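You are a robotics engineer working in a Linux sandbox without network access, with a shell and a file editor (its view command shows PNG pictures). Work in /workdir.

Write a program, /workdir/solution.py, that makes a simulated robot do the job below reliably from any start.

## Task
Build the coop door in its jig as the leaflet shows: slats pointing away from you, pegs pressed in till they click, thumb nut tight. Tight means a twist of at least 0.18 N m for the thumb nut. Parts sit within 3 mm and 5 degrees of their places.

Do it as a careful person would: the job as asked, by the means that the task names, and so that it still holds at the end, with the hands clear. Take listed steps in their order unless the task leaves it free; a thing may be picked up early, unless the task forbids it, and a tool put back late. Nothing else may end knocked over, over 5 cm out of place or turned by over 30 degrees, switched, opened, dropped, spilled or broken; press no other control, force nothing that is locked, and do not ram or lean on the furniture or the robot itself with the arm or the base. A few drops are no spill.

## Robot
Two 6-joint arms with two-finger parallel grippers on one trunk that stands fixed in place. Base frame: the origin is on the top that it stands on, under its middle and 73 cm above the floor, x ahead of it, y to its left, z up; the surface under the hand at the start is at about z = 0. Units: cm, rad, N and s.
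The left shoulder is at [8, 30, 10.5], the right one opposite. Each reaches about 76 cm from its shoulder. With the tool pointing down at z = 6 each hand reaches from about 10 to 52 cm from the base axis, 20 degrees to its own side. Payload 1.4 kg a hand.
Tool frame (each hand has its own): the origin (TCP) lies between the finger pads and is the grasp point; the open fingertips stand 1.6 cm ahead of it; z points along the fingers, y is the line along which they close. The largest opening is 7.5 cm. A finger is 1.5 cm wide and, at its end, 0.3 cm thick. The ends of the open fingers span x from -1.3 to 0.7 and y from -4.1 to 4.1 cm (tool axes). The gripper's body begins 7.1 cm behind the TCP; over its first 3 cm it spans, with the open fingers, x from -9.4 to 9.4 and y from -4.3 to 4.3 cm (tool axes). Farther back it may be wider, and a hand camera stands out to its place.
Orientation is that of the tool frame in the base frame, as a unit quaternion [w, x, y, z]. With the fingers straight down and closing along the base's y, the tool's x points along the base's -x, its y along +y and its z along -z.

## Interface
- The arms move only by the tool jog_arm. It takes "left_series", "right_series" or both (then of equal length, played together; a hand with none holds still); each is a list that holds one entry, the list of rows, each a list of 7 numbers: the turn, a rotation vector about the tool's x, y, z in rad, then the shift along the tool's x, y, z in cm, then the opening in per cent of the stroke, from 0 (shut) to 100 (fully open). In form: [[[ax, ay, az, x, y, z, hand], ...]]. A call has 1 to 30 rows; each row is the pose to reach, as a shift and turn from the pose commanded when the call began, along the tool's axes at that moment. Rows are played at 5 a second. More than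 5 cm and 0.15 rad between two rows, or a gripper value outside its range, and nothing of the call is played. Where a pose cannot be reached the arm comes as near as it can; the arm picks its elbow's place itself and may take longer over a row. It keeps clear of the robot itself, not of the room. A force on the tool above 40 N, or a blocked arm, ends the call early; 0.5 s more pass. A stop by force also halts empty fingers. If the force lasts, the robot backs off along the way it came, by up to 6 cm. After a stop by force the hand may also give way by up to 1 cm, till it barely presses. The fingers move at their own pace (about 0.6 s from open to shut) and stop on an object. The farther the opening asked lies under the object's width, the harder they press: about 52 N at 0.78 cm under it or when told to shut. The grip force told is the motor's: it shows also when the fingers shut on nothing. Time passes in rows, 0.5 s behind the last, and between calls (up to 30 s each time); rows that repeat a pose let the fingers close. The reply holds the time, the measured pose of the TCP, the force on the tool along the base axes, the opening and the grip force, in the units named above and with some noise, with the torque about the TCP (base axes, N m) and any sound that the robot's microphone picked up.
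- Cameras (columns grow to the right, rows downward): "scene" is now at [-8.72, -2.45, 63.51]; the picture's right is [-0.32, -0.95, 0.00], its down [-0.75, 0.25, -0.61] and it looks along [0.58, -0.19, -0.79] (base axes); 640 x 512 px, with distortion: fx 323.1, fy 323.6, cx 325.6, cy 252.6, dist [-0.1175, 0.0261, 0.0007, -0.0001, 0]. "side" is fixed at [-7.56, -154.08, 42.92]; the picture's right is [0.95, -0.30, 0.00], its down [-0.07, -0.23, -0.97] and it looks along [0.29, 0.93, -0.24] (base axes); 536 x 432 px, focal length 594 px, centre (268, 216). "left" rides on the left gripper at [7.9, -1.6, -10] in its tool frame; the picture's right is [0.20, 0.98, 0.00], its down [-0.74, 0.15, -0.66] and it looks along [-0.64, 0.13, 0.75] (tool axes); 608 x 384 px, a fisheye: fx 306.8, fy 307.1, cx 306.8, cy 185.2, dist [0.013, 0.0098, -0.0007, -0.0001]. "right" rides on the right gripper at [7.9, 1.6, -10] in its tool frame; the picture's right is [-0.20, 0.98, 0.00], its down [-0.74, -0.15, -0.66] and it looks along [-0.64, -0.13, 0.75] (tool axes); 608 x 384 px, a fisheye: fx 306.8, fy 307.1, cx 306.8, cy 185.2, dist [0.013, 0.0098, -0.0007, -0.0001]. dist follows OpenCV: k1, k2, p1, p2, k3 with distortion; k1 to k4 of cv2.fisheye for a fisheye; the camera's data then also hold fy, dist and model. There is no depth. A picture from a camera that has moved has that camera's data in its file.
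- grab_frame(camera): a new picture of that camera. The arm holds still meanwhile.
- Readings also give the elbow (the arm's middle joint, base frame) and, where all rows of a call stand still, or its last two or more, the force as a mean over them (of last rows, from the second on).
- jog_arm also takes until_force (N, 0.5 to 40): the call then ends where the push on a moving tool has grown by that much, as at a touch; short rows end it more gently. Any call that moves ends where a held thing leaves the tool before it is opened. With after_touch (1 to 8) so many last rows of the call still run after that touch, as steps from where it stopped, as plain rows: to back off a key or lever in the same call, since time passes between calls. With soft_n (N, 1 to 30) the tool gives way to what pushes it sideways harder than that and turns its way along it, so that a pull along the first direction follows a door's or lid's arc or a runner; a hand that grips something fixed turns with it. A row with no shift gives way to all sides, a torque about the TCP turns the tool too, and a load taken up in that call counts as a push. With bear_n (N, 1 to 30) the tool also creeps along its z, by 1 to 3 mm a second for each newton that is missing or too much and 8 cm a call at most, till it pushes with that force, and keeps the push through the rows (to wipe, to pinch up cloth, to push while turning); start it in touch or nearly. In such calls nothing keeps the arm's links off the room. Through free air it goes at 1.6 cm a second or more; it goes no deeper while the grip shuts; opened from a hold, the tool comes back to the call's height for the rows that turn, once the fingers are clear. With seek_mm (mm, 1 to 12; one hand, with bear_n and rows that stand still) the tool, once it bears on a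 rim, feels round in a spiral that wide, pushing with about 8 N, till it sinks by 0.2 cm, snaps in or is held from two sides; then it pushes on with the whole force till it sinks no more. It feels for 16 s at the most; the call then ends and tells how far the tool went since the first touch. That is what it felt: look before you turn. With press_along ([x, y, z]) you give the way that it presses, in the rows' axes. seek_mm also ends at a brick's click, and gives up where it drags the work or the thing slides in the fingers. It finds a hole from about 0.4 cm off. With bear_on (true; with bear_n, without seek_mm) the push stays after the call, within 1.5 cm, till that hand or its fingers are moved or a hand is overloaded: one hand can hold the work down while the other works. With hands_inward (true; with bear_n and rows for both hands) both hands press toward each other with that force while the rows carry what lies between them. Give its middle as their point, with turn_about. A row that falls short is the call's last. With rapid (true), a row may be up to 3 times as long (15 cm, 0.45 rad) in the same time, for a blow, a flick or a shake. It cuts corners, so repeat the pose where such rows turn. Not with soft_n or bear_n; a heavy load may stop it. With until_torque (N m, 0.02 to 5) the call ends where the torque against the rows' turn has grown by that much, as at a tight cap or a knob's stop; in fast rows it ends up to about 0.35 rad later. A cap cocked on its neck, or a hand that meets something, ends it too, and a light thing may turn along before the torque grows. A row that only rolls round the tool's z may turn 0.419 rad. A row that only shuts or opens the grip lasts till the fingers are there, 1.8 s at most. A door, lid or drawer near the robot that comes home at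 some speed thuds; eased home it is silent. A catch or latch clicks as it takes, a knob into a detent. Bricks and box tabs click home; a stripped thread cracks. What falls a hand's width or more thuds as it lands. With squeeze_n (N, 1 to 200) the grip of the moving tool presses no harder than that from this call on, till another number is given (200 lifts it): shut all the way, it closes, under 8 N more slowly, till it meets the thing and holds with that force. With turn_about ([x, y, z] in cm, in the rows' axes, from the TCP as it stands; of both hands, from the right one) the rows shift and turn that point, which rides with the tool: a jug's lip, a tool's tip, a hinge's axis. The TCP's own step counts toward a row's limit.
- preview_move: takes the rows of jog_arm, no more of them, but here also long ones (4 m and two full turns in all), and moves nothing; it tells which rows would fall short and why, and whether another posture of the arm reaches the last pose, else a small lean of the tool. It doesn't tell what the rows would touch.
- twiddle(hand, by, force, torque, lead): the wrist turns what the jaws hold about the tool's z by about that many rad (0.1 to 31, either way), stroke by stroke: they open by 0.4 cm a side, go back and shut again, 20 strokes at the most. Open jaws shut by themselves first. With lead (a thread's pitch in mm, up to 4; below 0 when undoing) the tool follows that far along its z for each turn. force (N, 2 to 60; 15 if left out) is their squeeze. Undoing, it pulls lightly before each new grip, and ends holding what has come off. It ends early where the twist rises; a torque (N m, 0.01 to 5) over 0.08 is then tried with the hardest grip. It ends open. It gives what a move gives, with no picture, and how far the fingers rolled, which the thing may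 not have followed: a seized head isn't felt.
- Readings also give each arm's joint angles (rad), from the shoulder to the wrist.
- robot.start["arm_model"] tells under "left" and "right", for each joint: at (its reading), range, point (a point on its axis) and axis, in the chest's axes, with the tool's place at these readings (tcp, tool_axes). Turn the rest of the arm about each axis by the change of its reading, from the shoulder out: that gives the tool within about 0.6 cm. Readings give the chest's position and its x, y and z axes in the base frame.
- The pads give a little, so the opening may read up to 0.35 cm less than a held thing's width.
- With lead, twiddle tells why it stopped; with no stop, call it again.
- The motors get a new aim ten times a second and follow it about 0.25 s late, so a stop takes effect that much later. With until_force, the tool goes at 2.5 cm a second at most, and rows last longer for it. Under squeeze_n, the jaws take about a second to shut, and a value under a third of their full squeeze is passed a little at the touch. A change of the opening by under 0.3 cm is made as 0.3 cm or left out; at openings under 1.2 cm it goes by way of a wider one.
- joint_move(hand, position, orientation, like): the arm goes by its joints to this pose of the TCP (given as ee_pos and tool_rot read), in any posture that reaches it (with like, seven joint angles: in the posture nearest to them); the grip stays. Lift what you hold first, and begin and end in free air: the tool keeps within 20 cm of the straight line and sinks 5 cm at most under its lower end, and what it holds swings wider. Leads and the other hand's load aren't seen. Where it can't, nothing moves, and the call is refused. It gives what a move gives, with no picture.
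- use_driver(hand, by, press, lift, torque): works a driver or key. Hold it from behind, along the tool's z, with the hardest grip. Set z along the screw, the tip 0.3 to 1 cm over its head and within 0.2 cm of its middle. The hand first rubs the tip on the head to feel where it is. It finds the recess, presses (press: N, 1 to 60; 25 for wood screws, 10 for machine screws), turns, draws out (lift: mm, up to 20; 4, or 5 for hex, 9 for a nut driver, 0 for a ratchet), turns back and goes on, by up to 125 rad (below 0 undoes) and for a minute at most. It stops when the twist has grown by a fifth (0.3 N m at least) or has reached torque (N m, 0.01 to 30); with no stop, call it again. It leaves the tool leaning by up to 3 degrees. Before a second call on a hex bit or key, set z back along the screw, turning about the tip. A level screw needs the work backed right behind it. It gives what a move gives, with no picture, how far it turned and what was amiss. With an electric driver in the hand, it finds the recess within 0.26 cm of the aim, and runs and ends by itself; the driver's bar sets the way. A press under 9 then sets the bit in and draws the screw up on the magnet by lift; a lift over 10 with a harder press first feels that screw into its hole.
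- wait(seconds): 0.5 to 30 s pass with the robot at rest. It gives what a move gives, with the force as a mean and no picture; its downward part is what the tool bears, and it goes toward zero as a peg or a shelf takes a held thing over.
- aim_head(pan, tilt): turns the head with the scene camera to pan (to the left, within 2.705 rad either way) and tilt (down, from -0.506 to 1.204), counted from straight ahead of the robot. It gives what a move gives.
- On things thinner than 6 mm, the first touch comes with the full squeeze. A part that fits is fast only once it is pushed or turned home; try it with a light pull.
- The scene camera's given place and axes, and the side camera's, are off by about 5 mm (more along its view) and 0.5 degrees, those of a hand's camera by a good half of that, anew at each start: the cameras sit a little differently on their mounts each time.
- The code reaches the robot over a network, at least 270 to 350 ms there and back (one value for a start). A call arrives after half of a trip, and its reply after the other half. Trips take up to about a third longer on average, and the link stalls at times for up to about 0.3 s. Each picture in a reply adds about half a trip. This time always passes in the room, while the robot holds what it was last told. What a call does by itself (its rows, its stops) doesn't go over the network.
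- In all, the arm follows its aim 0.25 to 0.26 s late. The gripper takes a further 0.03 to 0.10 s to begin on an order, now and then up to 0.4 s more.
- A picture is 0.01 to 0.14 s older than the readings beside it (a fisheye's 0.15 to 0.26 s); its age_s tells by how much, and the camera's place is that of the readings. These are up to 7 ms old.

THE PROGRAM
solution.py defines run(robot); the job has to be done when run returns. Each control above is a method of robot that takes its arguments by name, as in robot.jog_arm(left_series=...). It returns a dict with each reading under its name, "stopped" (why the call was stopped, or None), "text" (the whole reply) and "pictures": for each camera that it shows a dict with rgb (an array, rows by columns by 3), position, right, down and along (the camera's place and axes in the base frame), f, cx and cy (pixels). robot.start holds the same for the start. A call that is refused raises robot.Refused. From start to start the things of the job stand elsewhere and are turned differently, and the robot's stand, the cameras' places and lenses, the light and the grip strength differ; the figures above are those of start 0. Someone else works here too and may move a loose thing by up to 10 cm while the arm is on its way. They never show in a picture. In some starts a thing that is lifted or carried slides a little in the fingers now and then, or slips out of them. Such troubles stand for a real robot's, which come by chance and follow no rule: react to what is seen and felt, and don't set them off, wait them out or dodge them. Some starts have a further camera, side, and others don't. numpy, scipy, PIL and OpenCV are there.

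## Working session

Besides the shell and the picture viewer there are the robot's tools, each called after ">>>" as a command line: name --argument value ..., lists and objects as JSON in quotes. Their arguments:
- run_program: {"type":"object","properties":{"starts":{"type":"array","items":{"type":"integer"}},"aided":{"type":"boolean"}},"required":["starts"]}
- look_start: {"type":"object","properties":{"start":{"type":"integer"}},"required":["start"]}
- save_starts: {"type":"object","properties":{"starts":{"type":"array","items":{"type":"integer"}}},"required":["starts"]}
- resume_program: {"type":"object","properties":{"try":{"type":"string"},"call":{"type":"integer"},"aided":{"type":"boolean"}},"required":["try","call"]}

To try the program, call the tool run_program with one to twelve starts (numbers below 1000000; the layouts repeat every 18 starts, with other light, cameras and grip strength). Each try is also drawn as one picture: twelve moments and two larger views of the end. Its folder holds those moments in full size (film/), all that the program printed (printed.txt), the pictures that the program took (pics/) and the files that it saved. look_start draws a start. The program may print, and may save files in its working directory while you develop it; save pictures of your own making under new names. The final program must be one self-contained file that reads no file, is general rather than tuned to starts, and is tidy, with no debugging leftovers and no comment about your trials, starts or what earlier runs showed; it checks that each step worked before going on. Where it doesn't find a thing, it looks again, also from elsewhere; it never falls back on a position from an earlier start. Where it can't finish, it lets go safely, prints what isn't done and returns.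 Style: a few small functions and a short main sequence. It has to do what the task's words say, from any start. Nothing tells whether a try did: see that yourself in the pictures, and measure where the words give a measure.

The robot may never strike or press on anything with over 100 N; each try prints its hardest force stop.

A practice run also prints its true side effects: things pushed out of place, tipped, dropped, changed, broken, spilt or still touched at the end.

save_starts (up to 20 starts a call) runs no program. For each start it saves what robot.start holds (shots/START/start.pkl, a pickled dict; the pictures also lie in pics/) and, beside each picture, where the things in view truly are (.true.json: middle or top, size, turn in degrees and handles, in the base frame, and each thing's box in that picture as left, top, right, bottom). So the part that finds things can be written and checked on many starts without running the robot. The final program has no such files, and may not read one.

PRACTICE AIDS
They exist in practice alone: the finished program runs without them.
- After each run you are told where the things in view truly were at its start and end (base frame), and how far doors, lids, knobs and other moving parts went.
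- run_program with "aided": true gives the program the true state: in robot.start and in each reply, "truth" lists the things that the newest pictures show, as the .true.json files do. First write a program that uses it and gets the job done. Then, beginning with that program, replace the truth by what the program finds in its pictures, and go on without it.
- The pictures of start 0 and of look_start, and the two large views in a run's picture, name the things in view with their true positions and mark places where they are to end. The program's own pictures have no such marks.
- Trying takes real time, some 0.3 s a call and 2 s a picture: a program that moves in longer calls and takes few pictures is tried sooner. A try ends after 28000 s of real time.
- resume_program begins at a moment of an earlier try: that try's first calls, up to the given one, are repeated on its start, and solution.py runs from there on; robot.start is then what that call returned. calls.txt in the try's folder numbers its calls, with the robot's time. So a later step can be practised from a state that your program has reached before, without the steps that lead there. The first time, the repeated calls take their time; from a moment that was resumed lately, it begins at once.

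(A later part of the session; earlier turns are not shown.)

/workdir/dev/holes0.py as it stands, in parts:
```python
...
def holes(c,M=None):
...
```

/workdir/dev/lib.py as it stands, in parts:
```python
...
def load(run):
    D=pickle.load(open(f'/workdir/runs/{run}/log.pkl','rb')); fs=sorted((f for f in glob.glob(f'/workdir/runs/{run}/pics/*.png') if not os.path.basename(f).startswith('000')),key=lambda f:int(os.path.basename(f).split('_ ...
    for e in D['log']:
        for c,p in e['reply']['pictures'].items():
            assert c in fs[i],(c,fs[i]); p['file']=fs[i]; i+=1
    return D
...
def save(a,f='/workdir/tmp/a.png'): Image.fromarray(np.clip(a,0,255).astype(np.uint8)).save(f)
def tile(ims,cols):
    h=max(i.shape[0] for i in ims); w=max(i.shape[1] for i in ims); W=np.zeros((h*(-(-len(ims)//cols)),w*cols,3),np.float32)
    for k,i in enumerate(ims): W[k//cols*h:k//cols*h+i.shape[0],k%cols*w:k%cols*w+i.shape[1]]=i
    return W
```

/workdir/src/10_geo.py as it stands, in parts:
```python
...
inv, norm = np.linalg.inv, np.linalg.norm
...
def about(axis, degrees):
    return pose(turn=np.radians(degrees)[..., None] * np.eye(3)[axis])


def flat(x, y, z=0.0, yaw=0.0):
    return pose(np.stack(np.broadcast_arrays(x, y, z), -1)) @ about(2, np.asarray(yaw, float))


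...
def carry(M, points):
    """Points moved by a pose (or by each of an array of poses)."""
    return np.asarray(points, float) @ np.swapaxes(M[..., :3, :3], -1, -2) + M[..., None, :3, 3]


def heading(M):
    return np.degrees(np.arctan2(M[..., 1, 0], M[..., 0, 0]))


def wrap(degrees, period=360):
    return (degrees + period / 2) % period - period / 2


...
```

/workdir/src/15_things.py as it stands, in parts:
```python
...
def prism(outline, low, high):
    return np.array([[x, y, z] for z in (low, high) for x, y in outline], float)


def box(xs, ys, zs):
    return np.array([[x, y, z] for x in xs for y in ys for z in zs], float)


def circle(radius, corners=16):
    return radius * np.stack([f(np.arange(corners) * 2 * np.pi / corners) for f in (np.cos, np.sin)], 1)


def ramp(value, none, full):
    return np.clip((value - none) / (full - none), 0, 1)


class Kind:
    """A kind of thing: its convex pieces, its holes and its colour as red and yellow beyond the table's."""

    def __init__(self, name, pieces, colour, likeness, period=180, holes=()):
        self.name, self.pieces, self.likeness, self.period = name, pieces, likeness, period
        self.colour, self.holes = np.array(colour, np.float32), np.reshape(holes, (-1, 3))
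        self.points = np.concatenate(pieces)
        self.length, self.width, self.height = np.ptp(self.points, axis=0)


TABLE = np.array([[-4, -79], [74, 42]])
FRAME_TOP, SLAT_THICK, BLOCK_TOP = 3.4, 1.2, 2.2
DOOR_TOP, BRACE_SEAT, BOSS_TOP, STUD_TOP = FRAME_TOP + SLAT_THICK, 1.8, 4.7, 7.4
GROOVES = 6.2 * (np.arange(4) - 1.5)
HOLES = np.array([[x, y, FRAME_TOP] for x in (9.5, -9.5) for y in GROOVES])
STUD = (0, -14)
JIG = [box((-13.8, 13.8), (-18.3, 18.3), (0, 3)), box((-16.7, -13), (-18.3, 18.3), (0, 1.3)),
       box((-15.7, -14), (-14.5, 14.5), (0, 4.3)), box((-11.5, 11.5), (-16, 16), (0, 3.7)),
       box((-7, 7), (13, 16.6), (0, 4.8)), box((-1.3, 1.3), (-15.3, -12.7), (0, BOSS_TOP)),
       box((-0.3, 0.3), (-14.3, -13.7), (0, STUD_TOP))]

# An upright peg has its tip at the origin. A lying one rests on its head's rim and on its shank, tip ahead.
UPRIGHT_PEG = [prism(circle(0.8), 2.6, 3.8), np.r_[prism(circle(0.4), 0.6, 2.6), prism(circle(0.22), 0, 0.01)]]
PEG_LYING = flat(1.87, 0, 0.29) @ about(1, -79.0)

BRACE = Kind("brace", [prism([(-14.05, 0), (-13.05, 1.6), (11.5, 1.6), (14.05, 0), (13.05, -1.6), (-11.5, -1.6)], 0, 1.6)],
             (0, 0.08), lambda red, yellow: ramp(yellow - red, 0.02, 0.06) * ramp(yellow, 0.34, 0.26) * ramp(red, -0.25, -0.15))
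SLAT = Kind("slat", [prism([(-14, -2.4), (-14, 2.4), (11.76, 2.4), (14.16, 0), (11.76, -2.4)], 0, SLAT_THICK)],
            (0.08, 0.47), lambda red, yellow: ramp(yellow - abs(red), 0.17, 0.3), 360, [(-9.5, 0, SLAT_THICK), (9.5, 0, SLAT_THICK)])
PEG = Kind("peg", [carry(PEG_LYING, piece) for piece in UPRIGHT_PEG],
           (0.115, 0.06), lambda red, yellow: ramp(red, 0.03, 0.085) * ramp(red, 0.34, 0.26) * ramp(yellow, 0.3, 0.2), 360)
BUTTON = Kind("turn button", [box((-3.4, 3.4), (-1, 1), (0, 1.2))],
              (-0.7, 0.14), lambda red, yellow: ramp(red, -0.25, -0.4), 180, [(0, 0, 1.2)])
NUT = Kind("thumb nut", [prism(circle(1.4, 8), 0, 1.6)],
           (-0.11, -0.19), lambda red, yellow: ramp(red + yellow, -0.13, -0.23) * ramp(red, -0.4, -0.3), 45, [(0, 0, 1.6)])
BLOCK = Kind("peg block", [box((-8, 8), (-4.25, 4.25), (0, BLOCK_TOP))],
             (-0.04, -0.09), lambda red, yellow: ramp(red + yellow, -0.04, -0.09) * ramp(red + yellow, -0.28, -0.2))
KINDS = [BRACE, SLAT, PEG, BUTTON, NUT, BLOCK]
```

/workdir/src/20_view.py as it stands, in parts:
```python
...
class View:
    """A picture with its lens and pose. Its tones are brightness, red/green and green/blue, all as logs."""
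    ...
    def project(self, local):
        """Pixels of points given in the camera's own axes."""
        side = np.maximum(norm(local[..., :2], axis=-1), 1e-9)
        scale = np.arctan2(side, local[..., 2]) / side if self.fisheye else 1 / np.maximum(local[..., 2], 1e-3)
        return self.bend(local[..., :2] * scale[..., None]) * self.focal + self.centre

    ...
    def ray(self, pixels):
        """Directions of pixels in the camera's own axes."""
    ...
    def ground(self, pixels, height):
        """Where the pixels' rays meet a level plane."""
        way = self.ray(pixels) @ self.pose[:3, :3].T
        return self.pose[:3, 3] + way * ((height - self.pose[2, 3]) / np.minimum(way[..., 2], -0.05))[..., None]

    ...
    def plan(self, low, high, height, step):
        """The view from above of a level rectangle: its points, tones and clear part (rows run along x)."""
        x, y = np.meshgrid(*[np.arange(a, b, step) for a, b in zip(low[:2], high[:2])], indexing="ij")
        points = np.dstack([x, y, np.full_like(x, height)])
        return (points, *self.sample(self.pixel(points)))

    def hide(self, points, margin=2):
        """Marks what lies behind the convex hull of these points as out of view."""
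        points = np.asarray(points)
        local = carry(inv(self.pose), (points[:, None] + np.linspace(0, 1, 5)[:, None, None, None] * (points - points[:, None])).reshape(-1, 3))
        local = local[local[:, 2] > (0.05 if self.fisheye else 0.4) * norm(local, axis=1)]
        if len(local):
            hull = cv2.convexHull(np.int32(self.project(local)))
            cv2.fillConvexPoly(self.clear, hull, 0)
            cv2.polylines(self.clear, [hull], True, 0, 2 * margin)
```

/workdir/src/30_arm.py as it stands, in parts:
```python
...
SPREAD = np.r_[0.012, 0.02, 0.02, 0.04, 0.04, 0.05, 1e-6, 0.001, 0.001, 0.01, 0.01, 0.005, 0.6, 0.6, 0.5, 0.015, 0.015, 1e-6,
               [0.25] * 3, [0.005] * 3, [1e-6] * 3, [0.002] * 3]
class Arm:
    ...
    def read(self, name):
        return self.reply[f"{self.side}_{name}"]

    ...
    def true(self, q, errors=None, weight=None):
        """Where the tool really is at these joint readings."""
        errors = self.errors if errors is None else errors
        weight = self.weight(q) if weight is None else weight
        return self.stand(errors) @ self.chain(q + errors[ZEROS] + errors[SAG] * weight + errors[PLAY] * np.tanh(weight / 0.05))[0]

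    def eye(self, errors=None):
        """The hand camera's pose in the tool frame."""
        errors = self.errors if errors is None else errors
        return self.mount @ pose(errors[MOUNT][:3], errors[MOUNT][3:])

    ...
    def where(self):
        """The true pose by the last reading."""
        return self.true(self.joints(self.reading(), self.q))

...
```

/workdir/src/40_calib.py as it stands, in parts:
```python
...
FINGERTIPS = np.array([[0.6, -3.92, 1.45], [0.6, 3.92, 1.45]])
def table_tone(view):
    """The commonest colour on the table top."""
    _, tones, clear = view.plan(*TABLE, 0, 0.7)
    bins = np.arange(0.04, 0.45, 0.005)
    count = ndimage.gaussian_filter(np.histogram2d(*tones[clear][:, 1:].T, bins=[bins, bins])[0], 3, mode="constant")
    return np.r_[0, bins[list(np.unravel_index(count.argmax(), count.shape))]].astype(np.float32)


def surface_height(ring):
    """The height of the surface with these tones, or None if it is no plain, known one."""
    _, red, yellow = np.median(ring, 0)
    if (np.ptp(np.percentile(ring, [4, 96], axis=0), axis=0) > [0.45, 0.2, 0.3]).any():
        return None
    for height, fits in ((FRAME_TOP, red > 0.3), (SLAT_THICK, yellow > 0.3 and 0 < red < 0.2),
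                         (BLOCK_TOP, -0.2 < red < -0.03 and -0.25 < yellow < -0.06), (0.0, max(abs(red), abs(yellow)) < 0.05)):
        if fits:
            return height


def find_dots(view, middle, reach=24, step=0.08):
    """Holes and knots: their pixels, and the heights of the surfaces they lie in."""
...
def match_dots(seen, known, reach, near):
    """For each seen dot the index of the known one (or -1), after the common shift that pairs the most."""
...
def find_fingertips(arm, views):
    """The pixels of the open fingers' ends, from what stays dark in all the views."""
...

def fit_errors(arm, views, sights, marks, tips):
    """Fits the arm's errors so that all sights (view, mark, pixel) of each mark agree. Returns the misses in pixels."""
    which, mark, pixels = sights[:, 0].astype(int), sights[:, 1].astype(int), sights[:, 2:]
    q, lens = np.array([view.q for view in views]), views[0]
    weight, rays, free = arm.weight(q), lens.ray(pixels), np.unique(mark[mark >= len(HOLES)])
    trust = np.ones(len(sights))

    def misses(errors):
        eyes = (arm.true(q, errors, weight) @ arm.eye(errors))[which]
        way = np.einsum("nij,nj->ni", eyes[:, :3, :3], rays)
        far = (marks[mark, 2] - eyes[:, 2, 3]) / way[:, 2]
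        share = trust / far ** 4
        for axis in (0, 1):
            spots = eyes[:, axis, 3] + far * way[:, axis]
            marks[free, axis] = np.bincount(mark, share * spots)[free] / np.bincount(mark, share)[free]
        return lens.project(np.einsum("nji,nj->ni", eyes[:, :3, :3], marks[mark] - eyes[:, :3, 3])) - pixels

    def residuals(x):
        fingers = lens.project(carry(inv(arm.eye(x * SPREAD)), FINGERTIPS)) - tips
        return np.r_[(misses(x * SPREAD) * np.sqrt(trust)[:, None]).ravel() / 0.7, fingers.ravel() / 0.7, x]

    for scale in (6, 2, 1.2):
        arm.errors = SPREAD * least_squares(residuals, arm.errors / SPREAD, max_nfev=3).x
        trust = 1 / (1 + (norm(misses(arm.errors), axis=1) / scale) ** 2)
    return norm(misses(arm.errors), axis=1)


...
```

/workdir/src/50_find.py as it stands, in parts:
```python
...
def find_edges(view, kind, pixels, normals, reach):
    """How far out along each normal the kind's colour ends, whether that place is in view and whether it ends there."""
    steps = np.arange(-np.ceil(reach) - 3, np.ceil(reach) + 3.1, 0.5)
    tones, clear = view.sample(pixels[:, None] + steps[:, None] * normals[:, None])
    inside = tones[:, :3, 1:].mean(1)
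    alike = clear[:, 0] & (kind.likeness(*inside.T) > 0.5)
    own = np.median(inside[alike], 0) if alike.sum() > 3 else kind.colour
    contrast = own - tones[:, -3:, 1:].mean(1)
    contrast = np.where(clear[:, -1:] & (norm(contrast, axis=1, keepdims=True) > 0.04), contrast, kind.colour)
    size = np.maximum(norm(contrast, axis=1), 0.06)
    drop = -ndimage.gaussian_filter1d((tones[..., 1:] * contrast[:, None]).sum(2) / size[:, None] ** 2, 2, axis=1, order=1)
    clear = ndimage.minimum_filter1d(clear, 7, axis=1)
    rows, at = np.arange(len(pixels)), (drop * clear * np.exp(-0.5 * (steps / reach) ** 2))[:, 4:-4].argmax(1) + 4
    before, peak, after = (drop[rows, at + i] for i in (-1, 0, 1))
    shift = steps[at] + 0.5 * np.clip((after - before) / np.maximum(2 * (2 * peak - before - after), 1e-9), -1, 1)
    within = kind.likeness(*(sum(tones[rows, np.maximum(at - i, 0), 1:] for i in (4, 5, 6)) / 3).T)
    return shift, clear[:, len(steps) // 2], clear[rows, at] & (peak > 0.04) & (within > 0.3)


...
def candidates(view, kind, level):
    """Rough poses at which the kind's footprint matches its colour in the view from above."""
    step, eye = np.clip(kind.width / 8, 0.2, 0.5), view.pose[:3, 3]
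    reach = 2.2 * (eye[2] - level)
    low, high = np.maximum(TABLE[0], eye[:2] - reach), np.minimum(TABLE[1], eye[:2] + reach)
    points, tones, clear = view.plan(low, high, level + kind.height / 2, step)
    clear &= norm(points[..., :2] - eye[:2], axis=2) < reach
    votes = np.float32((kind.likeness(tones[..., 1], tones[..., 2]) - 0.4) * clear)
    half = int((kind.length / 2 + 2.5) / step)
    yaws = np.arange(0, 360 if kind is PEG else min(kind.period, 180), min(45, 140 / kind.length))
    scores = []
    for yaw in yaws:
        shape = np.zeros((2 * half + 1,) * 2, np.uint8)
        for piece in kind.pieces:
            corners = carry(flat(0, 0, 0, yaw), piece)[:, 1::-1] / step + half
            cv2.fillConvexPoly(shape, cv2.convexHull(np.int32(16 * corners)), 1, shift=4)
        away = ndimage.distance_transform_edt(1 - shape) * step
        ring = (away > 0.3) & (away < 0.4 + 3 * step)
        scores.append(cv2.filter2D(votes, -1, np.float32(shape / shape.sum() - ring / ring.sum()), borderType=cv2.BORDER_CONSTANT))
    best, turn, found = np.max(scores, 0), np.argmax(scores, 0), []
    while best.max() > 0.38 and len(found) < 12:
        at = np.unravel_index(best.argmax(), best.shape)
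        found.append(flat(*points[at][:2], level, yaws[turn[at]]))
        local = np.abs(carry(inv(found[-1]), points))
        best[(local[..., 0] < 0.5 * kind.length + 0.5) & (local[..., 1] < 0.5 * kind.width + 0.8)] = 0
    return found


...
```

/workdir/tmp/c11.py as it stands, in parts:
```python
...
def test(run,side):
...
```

```bash
cd /workdir && python3 - <<'E'
def sub(f,a,b,n=1):
    s=open(f).read(); assert s.count(a)>=1,(f,a); open(f,'w').write(s.replace(a,b) if n==0 else s.replace(a,b,n))
f='src/15_things.py'; s=open(f).read()
s=s[:s.index('class Kind:')]+'''class Kind:
    """A kind of thing: its convex pieces, its holes, and its tones beyond the table's (typical ones, and a test)."""

    def __init__(self, name, pieces, tones, likeness, period=180, holes=()):
        self.name, self.pieces, self.likeness, self.period = name, pieces, likeness, period
        self.tones, self.holes = np.array(tones, np.float32), np.reshape(holes, (-1, 3))
        self.points = np.concatenate(pieces)
        self.length, self.width, self.height = np.ptp(self.points, axis=0)


TABLE = np.array([[-4, -79], [74, 42]])
FRAME_TOP, SLAT_THICK, BLOCK_TOP, NUT_THICK = 3.4, 1.2, 2.2, 1.6
DOOR_TOP, BRACE_SEAT, BOSS_TOP, STUD_TOP = FRAME_TOP + SLAT_THICK, 1.8, 4.7, 7.4
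GROOVES = 6.2 * (np.arange(4) - 1.5)
HOLES = np.array([[x, y, FRAME_TOP] for x in (9.5, -9.5) for y in GROOVES])
STUD = (0, -14)
JIG = [box((-13.8, 13.8), (-18.3, 18.3), (0, 3)), box((-16.7, -13), (-18.3, 18.3), (0, 1.3)),
       box((-15.7, -14), (-14.5, 14.5), (0, 4.3)), box((-11.5, 11.5), (-16, 16), (0, 3.7)),
       box((-7, 7), (13, 16.6), (0, 4.8)), box((-1.3, 1.3), (-15.3, -12.7), (0, BOSS_TOP)),
       box((-0.3, 0.3), (-14.3, -13.7), (0, STUD_TOP))]
LEAFLET, LEAFLET_LEAN = box((0, 8), (-21.3, 21.3), (0, 30)), 25.0

# An upright peg has its tip at the origin. A lying one rests on its head's rim and on its shank, tip ahead.
UPRIGHT_PEG = [prism(circle(0.8), 2.6, 3.8), np.r_[prism(circle(0.4), 0.6, 2.6), prism(circle(0.22), 0, 0.01)]]
PEG_LYING = flat(1.87, 0, 0.29) @ about(1, -79.0)

BRACE = Kind("brace", [prism([(-14.05, 0), (-13.05, 1.6), (11.5, 1.6), (14.05, 0), (13.05, -1.6), (-11.5, -1.6)], 0, 1.6)], (0, 0, 0.08),
             lambda light, red, yellow: ramp(yellow - red, 0.02, 0.06) * ramp(yellow, 0.34, 0.26) * ramp(red, -0.25, -0.15))
SLAT = Kind("slat", [prism([(-14, -2.4), (-14, 2.4), (11.76, 2.4), (14.16, 0), (11.76, -2.4)], 0, SLAT_THICK)], (0, 0.08, 0.47),
            lambda light, red, yellow: ramp(yellow - abs(red), 0.17, 0.3), 360, [(-9.5, 0, SLAT_THICK), (9.5, 0, SLAT_THICK)])
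PEG = Kind("peg", [carry(PEG_LYING, piece) for piece in UPRIGHT_PEG], (0, 0.115, 0.06),
           lambda light, red, yellow: ramp(red, 0.03, 0.085) * ramp(red, 0.34, 0.26) * ramp(yellow, 0.3, 0.2), 360)
BUTTON = Kind("turn button", [box((-3.4, 3.4), (-1, 1), (0, 1.2))], (0, -0.7, 0.14),
              lambda light, red, yellow: ramp(red, -0.25, -0.4), 180, [(0, 0, 1.2)])
NUT = Kind("thumb nut", [prism(circle(1.4, 8), 0, NUT_THICK)], (-0.7, -0.11, -0.19),
           lambda light, red, yellow: ramp(light, -0.1, -0.3) * ramp(red + yellow + 0.15 * np.minimum(light + 0.8, 0), -0.1, -0.2)
           * ramp(red, -0.5, -0.35), 45, [(0, 0, NUT_THICK)])
BLOCK = Kind("peg block", [box((-7.7, 7.7), (-4.25, 4.25), (0, BLOCK_TOP))], (0, -0.04, -0.09),
             lambda light, red, yellow: ramp(red + yellow, -0.04, -0.09) * ramp(red + yellow, -0.28, -0.2))
KINDS = [BRACE, SLAT, PEG, BUTTON, NUT, BLOCK]


'''
open(f,'w').write(s)
f='src/50_find.py'
sub(f,'''    inside = tones[:, :3, 1:].mean(1)
    alike = clear[:, 0] & (kind.likeness(*inside.T) > 0.5)
    own = np.median(inside[alike], 0) if alike.sum() > 3 else kind.colour
    contrast = own - tones[:, -3:, 1:].mean(1)
    contrast = np.where(clear[:, -1:] & (norm(contrast, axis=1, keepdims=True) > 0.04), contrast, kind.colour)
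    size = np.maximum(norm(contrast, axis=1), 0.06)
    drop = -ndimage.gaussian_filter1d((tones[..., 1:] * contrast[:, None]).sum(2) / size[:, None] ** 2, 2, axis=1, order=1)
''','''    inside, weights = tones[:, :3].mean(1), [0.4 if kind.tones[0] else 0, 1, 1]
    alike = clear[:, 0] & (kind.likeness(*inside.T) > 0.5)
    own = np.median(inside[alike], 0) if alike.sum() > 3 else kind.tones
    contrast = (own - tones[:, -3:].mean(1)) * weights
    contrast = np.where(clear[:, -1:] & (norm(contrast, axis=1, keepdims=True) > 0.04), contrast, kind.tones * weights)
    size = np.maximum(norm(contrast, axis=1), 0.06)
    drop = -ndimage.gaussian_filter1d((tones * weights * contrast[:, None]).sum(2) / size[:, None] ** 2, 2, axis=1, order=1)
''')
sub(f,"np.maximum(at - i, 0), 1:]","np.maximum(at - i, 0)]")
sub(f,"kind.likeness(tones[..., 1], tones[..., 2])","kind.likeness(*np.moveaxis(tones, -1, 0))")
f='src/20_view.py'
sub(f,'''    def hide(self''','''    def balance(self, tone):
        """Makes the tones count from the table's: its given colour, and its brightness in this picture."""
        self.tones -= tone
        _, tones, clear = self.plan(*TABLE, 0, 0.7)
        plain = clear & (np.abs(tones[..., 1:]).max(-1) < 0.03)
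        self.tones[..., 0] -= np.median(tones[plain, 0] if plain.sum() > 50 else self.tones[..., 0])

    def hide(self''')
f='src/40_calib.py'
sub(f,"_, red, yellow = np.median(ring, 0)","light, red, yellow = np.median(ring, 0)")
sub(f,"(BLOCK_TOP, -0.2 < red < -0.03 and -0.25 < yellow < -0.06),","(BLOCK_TOP, -0.08 < red < -0.02 and -0.14 < yellow < -0.05 and light > -0.3),\n                        ")
s=open(f).read()
s=s[:s.index('def fit_errors')]+'''def fit_errors(arm, views, sights, marks, anchors, tips):
    """Fits the arm's errors so that all sights (view, mark, pixel) of each mark agree. Returns the misses in pixels.

    The first marks are also drawn to their anchors (x, y, doubt).
    """
    which, mark, pixels = sights[:, 0].astype(int), sights[:, 1].astype(int), sights[:, 2:]
    q, lens = np.array([view.q for view in views]), views[0]
    weight, rays, seen, trust = arm.weight(q), lens.ray(pixels), np.unique(mark), np.ones(len(sights))
    tied = seen[seen < len(anchors)]

    def misses(errors):
        eyes = (arm.true(q, errors, weight) @ arm.eye(errors))[which]
        way = np.einsum("nij,nj->ni", eyes[:, :3, :3], rays)
        far = (marks[mark, 2] - eyes[:, 2, 3]) / way[:, 2]
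        share = trust / far ** 4
        for axis in (0, 1):
            spots = eyes[:, axis, 3] + far * way[:, axis]
            marks[seen, axis] = np.bincount(mark, share * spots)[seen] / np.bincount(mark, share)[seen]
        return lens.project(np.einsum("nji,nj->ni", eyes[:, :3, :3], marks[mark] - eyes[:, :3, 3])) - pixels

    def residuals(x):
        dots = misses(x * SPREAD) * np.sqrt(trust)[:, None]
        ties = (marks[tied, :2] - anchors[tied, :2]) / anchors[tied, 2:] * np.sqrt(np.minimum(np.bincount(mark, trust)[tied], 1))[:, None]
        fingers = lens.project(carry(inv(arm.eye(x * SPREAD)), FINGERTIPS)) - tips
        return np.r_[dots.ravel() / 0.7, ties.ravel(), fingers.ravel() / 0.7, x]

    for scale in (6, 2, 1.2):
        arm.errors = SPREAD * least_squares(residuals, arm.errors / SPREAD, max_nfev=3).x
        trust = 1 / (1 + (norm(misses(arm.errors), axis=1) / scale) ** 2)
    return norm(misses(arm.errors), axis=1)


def calibrate(arm, views, holes, doubt):
    """Fits the arm's errors to the dots in its views, taking them in one by one. The first ones show the known holes."""
    marks, sights, tips = holes.copy(), np.zeros((0, 4)), find_fingertips(arm, views)
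    anchors, misses = np.c_[holes[:, :2], np.full(len(holes), doubt)], np.zeros(0)
    for number, view in enumerate(views):
        view.pose = arm.true(view.q) @ arm.eye()
        dots = find_dots(view, view.ground(view.centre - [0, 70], SLAT_THICK))
        dots = dots[(dots[:, 2] != FRAME_TOP) | (holes[0, 2] == FRAME_TOP)]
        seen = view.ground(dots[:, :2], dots[:, 2])
        pairs = match_dots(seen, marks, *((5.0, 1.7) if len(sights) < 8 else (2.0, 0.8 + doubt)))
        for dot, place, mark in zip(dots, seen, pairs):
            if mark < 0 and dot[2] != FRAME_TOP:
                mark, marks = len(marks), np.r_[marks, [place]]
            if mark >= 0:
                sights = np.r_[sights, [[number, mark, *dot[:2]]]]
        if len(sights) > 2:
            misses = fit_errors(arm, views, sights, marks, anchors, tips)
    for view in views:
        view.pose = arm.true(view.q) @ arm.eye()
    return marks, sights, misses, tips


'''
open(f,'w').write(s)
s=open('src/50_find.py').read()
s+='''def largest_patch(view, height, test):
    """The points of a level plane where the picture shows the largest patch whose tones pass the test."""
    points, tones, clear = view.plan(*TABLE, height, 0.25)
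    tones = cv2.GaussianBlur(tones, (0, 0), 1)
    labels, count = ndimage.label(ndimage.binary_opening(clear & test(*np.moveaxis(tones, -1, 0))))
    return points[labels == 1 + np.bincount(labels.ravel())[1:].argmax()][:, :2] if count else np.zeros((0, 2))


def find_frame(view):
    """The pose of the red door frame, its long side across x; None if it isn't in full view."""
    patch = largest_patch(view, FRAME_TOP, lambda light, red, yellow: red > 0.27)
    middle, sides, angle = cv2.minAreaRect(np.float32(patch))
    return flat(*middle, 0, wrap(angle, 90)) if np.abs(np.sort(sides) - [23, 32]).max() < 2.5 else None


def find_leaflet(view):
    """The pose of the pale leaflet that leans behind the jig, from its foot; None if it isn't in view."""
    patch = largest_patch(view, 0, lambda light, red, yellow: (light > 0.1) & (abs(red + 0.095) < 0.04) & (abs(yellow + 0.135) < 0.04))
    if len(patch) < 2000:
        return None
    front = np.percentile(patch[:, 0], 0.5)
    foot = patch[patch[:, 0] < front + 5, 1]
    return flat(front - 0.5, (foot.min() + foot.max()) / 2) @ about(1, LEAFLET_LEAN)


'''
open('src/50_find.py','w').write(s)
E
cat > tmp/l2.py <<'E'
exec(open('dev/lib.py').read())
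ims=[]
for n in range(18):
    st=pickle.load(open(f'shots/{n}/start.pkl','rb')); v=View(st['pictures']['scene']); v.balance(table_tone(v))
    F,Lf=find_frame(v),find_leaflet(v)
    patch = largest_patch(v, FRAME_TOP, lambda light, red, yellow: red > 0.27)
    print(n,None if F is None else (F[:2,3],round(heading(F),1)),np.array(cv2.minAreaRect(np.float32(patch))[1]),None if Lf is None else Lf[:2,3])
    if Lf is not None: v.hide(carry(Lf,LEAFLET))
    ims.append((v.rgb*(.5+.5*v.clear[...,None]))[30:280,130:480])
save(tile(ims,4))
E
python3 tmp/l2.py
```

```text
0 (array([ 37.62, -18.75]), np.float64(0.0)) [24.25 32.  ] [ 55.5  -27.25]
1 (array([ 36.38, -19.12]), np.float64(0.0)) [23.25 31.75] [ 54.25 -29.88]
2 (array([ 37.81, -18.63]), np.float64(0.8)) [23.72 31.54] [ 56.5 -22.5]
3 (array([ 36.12, -18.25]), np.float64(0.0)) [23.25 31.5 ] [ 53.75 -24.88]
4 (array([ 37.38, -18.37]), np.float64(0.0)) [23.75 31.75] [ 56.75 -22.5 ]
5 (array([ 37.5 , -18.75]), np.float64(0.0)) [32. 24.] [ 55.25 -19.38]
6 (array([ 36.75, -19.  ]), np.float64(0.0)) [23.5 32. ] [ 55.25 -27.88]
7 (array([ 37.38, -19.12]), np.float64(0.0)) [23.25 31.75] [ 55.  -24.5]
8 (array([ 37.12, -18.5 ]), np.float64(0.0)) [24.25 32.5 ] [ 56.  -27.5]
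9 (array([ 35.62, -18.75]), np.float64(0.0)) [31.5  23.25] [ 53.   -26.88]
10 (array([ 38.88, -18.38]), np.float64(0.0)) [31.75 23.75] [ 56.25 -23.75]
11 (array([ 37.88, -19.75]), np.float64(0.0)) [24.25 32.  ] [ 56.25 -25.12]
12 (array([ 37.25, -18.62]), np.float64(0.0)) [32.25 24.  ] [ 55.   -14.25]
13 (array([ 36.38, -18.37]), np.float64(0.0)) [23.75 31.75] [ 54.75 -19.75]
14 (array([ 36.5, -19. ]), np.float64(0.0)) [32.  23.5] [ 55.75 -24.88]
15 (array([ 37.32, -18.54]), np.float64(-0.5)) [32.23 24.1 ] [ 55.5  -15.25]
16 (array([ 36.38, -19.  ]), np.float64(0.0)) [32.   23.75] [ 55.75 -27.25]
17 (array([ 37.  , -19.25]), np.float64(0.0)) [23.5 32. ] [ 54.5  -23.25]
```

View /workdir/tmp/a.png

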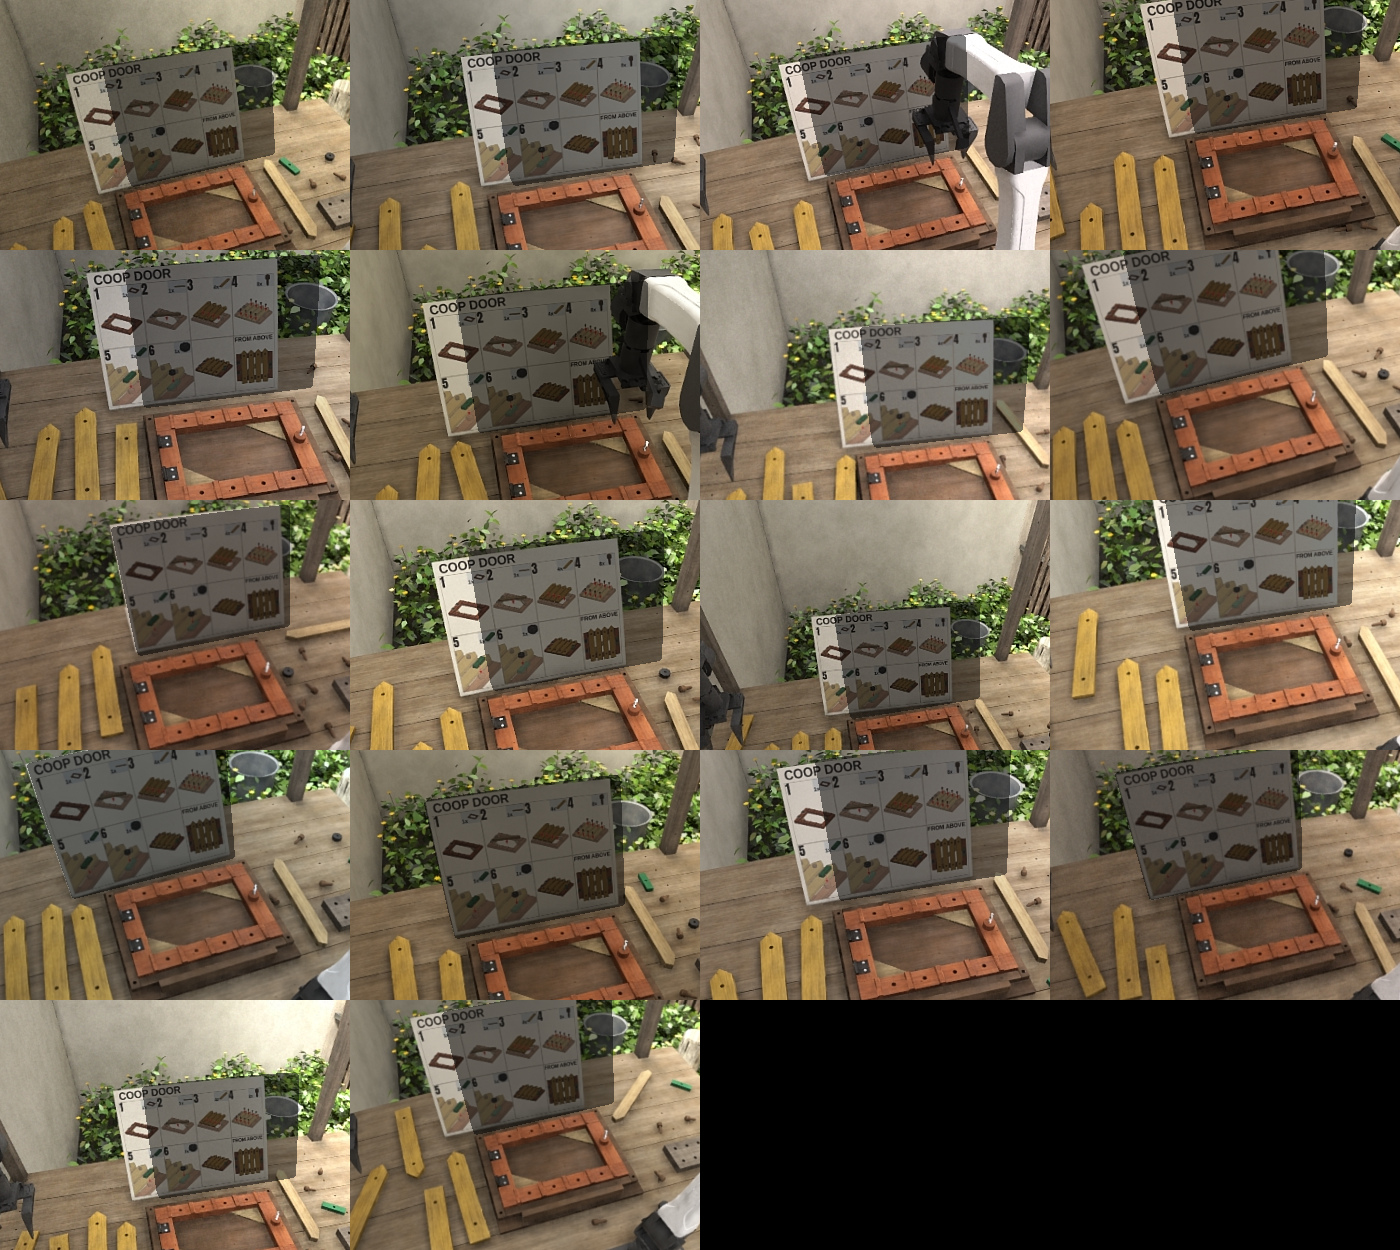

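```bash
cd /workdir && python3 - <<'E'
def sub(f,a,b):
    s=open(f).read(); assert a in s,(f,a); open(f,'w').write(s.replace(a,b,1))
f='src/50_find.py'
sub(f,'''    tones = cv2.GaussianBlur(tones, (0, 0), 1)
    labels, count = ndimage.label(ndimage.binary_opening(clear & test(*np.moveaxis(tones, -1, 0))))
''','''    passed = ndimage.binary_opening(clear & test(*np.moveaxis(cv2.GaussianBlur(tones, (0, 0), 0.7), -1, 0)))
    labels, count = ndimage.label(ndimage.binary_dilation(passed, iterations=gap))
    labels *= passed
''')
sub(f,'def largest_patch(view, height, test):\n    """The points of a level plane where the picture shows the largest patch whose tones pass the test."""',
 'def largest_patch(view, height, gap, test):\n    """The points of a level plane that make the largest patch whose tones pass the test, bridging gaps of some cells."""')
sub(f,"largest_patch(view, FRAME_TOP, lambda","largest_patch(view, FRAME_TOP, 1, lambda")
sub(f,"largest_patch(view, 0, lambda light, red, yellow: (light > 0.1) & (abs(red + 0.095) < 0.04) & (abs(yellow + 0.135) < 0.04))",
 "largest_patch(view, 0, 6, lambda light, red, yellow: (light > -0.1) & (abs(red + 0.095) < 0.04) & (abs(yellow + 0.135) < 0.045))")
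sub(f,"foot = patch[patch[:, 0] < front + 5, 1]","foot = patch[patch[:, 0] < front + 4, 1]")
sub('tmp/l2.py',"largest_patch(v, FRAME_TOP, lambda","largest_patch(v, FRAME_TOP, 1, lambda")
E
python3 tmp/l2.py | cut -c1-110
```

```text
0 (array([ 37.62, -18.62]), np.float64(0.0)) [24.25 32.25] [ 55.   -18.25]
1 (array([ 36.38, -19.12]), np.float64(0.0)) [31.75 23.25] [ 54.25 -22.12]
2 (array([ 37.81, -18.74]), np.float64(0.7)) [23.73 31.77] [ 55.25 -17.12]
3 (array([ 36.12, -18.25]), np.float64(0.0)) [31.5  23.25] [ 53.25 -17.5 ]
4 (array([ 37.38, -18.37]), np.float64(0.0)) [23.75 31.75] [ 56.5 -14. ]
5 (array([ 37.5 , -18.62]), np.float64(0.0)) [32.25 24.  ] [ 54.5  -10.75]
6 (array([ 36.88, -19.  ]), np.float64(0.0)) [23.75 32.  ] [ 55.   -19.38]
7 (array([ 37.5 , -19.12]), np.float64(0.0)) [23.5  31.75] [ 54.5  -15.62]
8 (array([ 37.12, -18.5 ]), np.float64(0.0)) [32.5  24.25] [ 56.   -27.25]
9 (array([ 35.62, -18.75]), np.float64(0.0)) [23.25 31.5 ] [ 52.5 -18.5]
10 (array([ 38.88, -18.37]), np.float64(0.0)) [23.75 31.75] [ 56.25 -15.62]
11 (array([ 37.82, -19.74]), np.float64(-0.7)) [32.26 24.22] [ 56.25 -22.25]
12 (array([ 37.25, -18.62]), np.float64(0.0)) [32.25 24.  ] [ 54.75 -13.88]
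13 (array([ 36.38, -18.37]), np.float64(0.0)) [23.75 31.75] [ 54.5  -19.62]
14 (array([ 36.5, -19. ]), np.float64(0.0)) [32.  23.5] [ 55.25 -16.5 ]
15 (array([ 37.38, -18.62]), np.float64(0.0)) [32.25 24.25] [ 54.75 -15.12]
16 (array([ 36.5, -19. ]), np.float64(0.0)) [24. 32.] [ 55.75 -19.  ]
17 (array([ 37.  , -19.25]), np.float64(0.0)) [32.  23.5] [ 54.25 -14.62]
```

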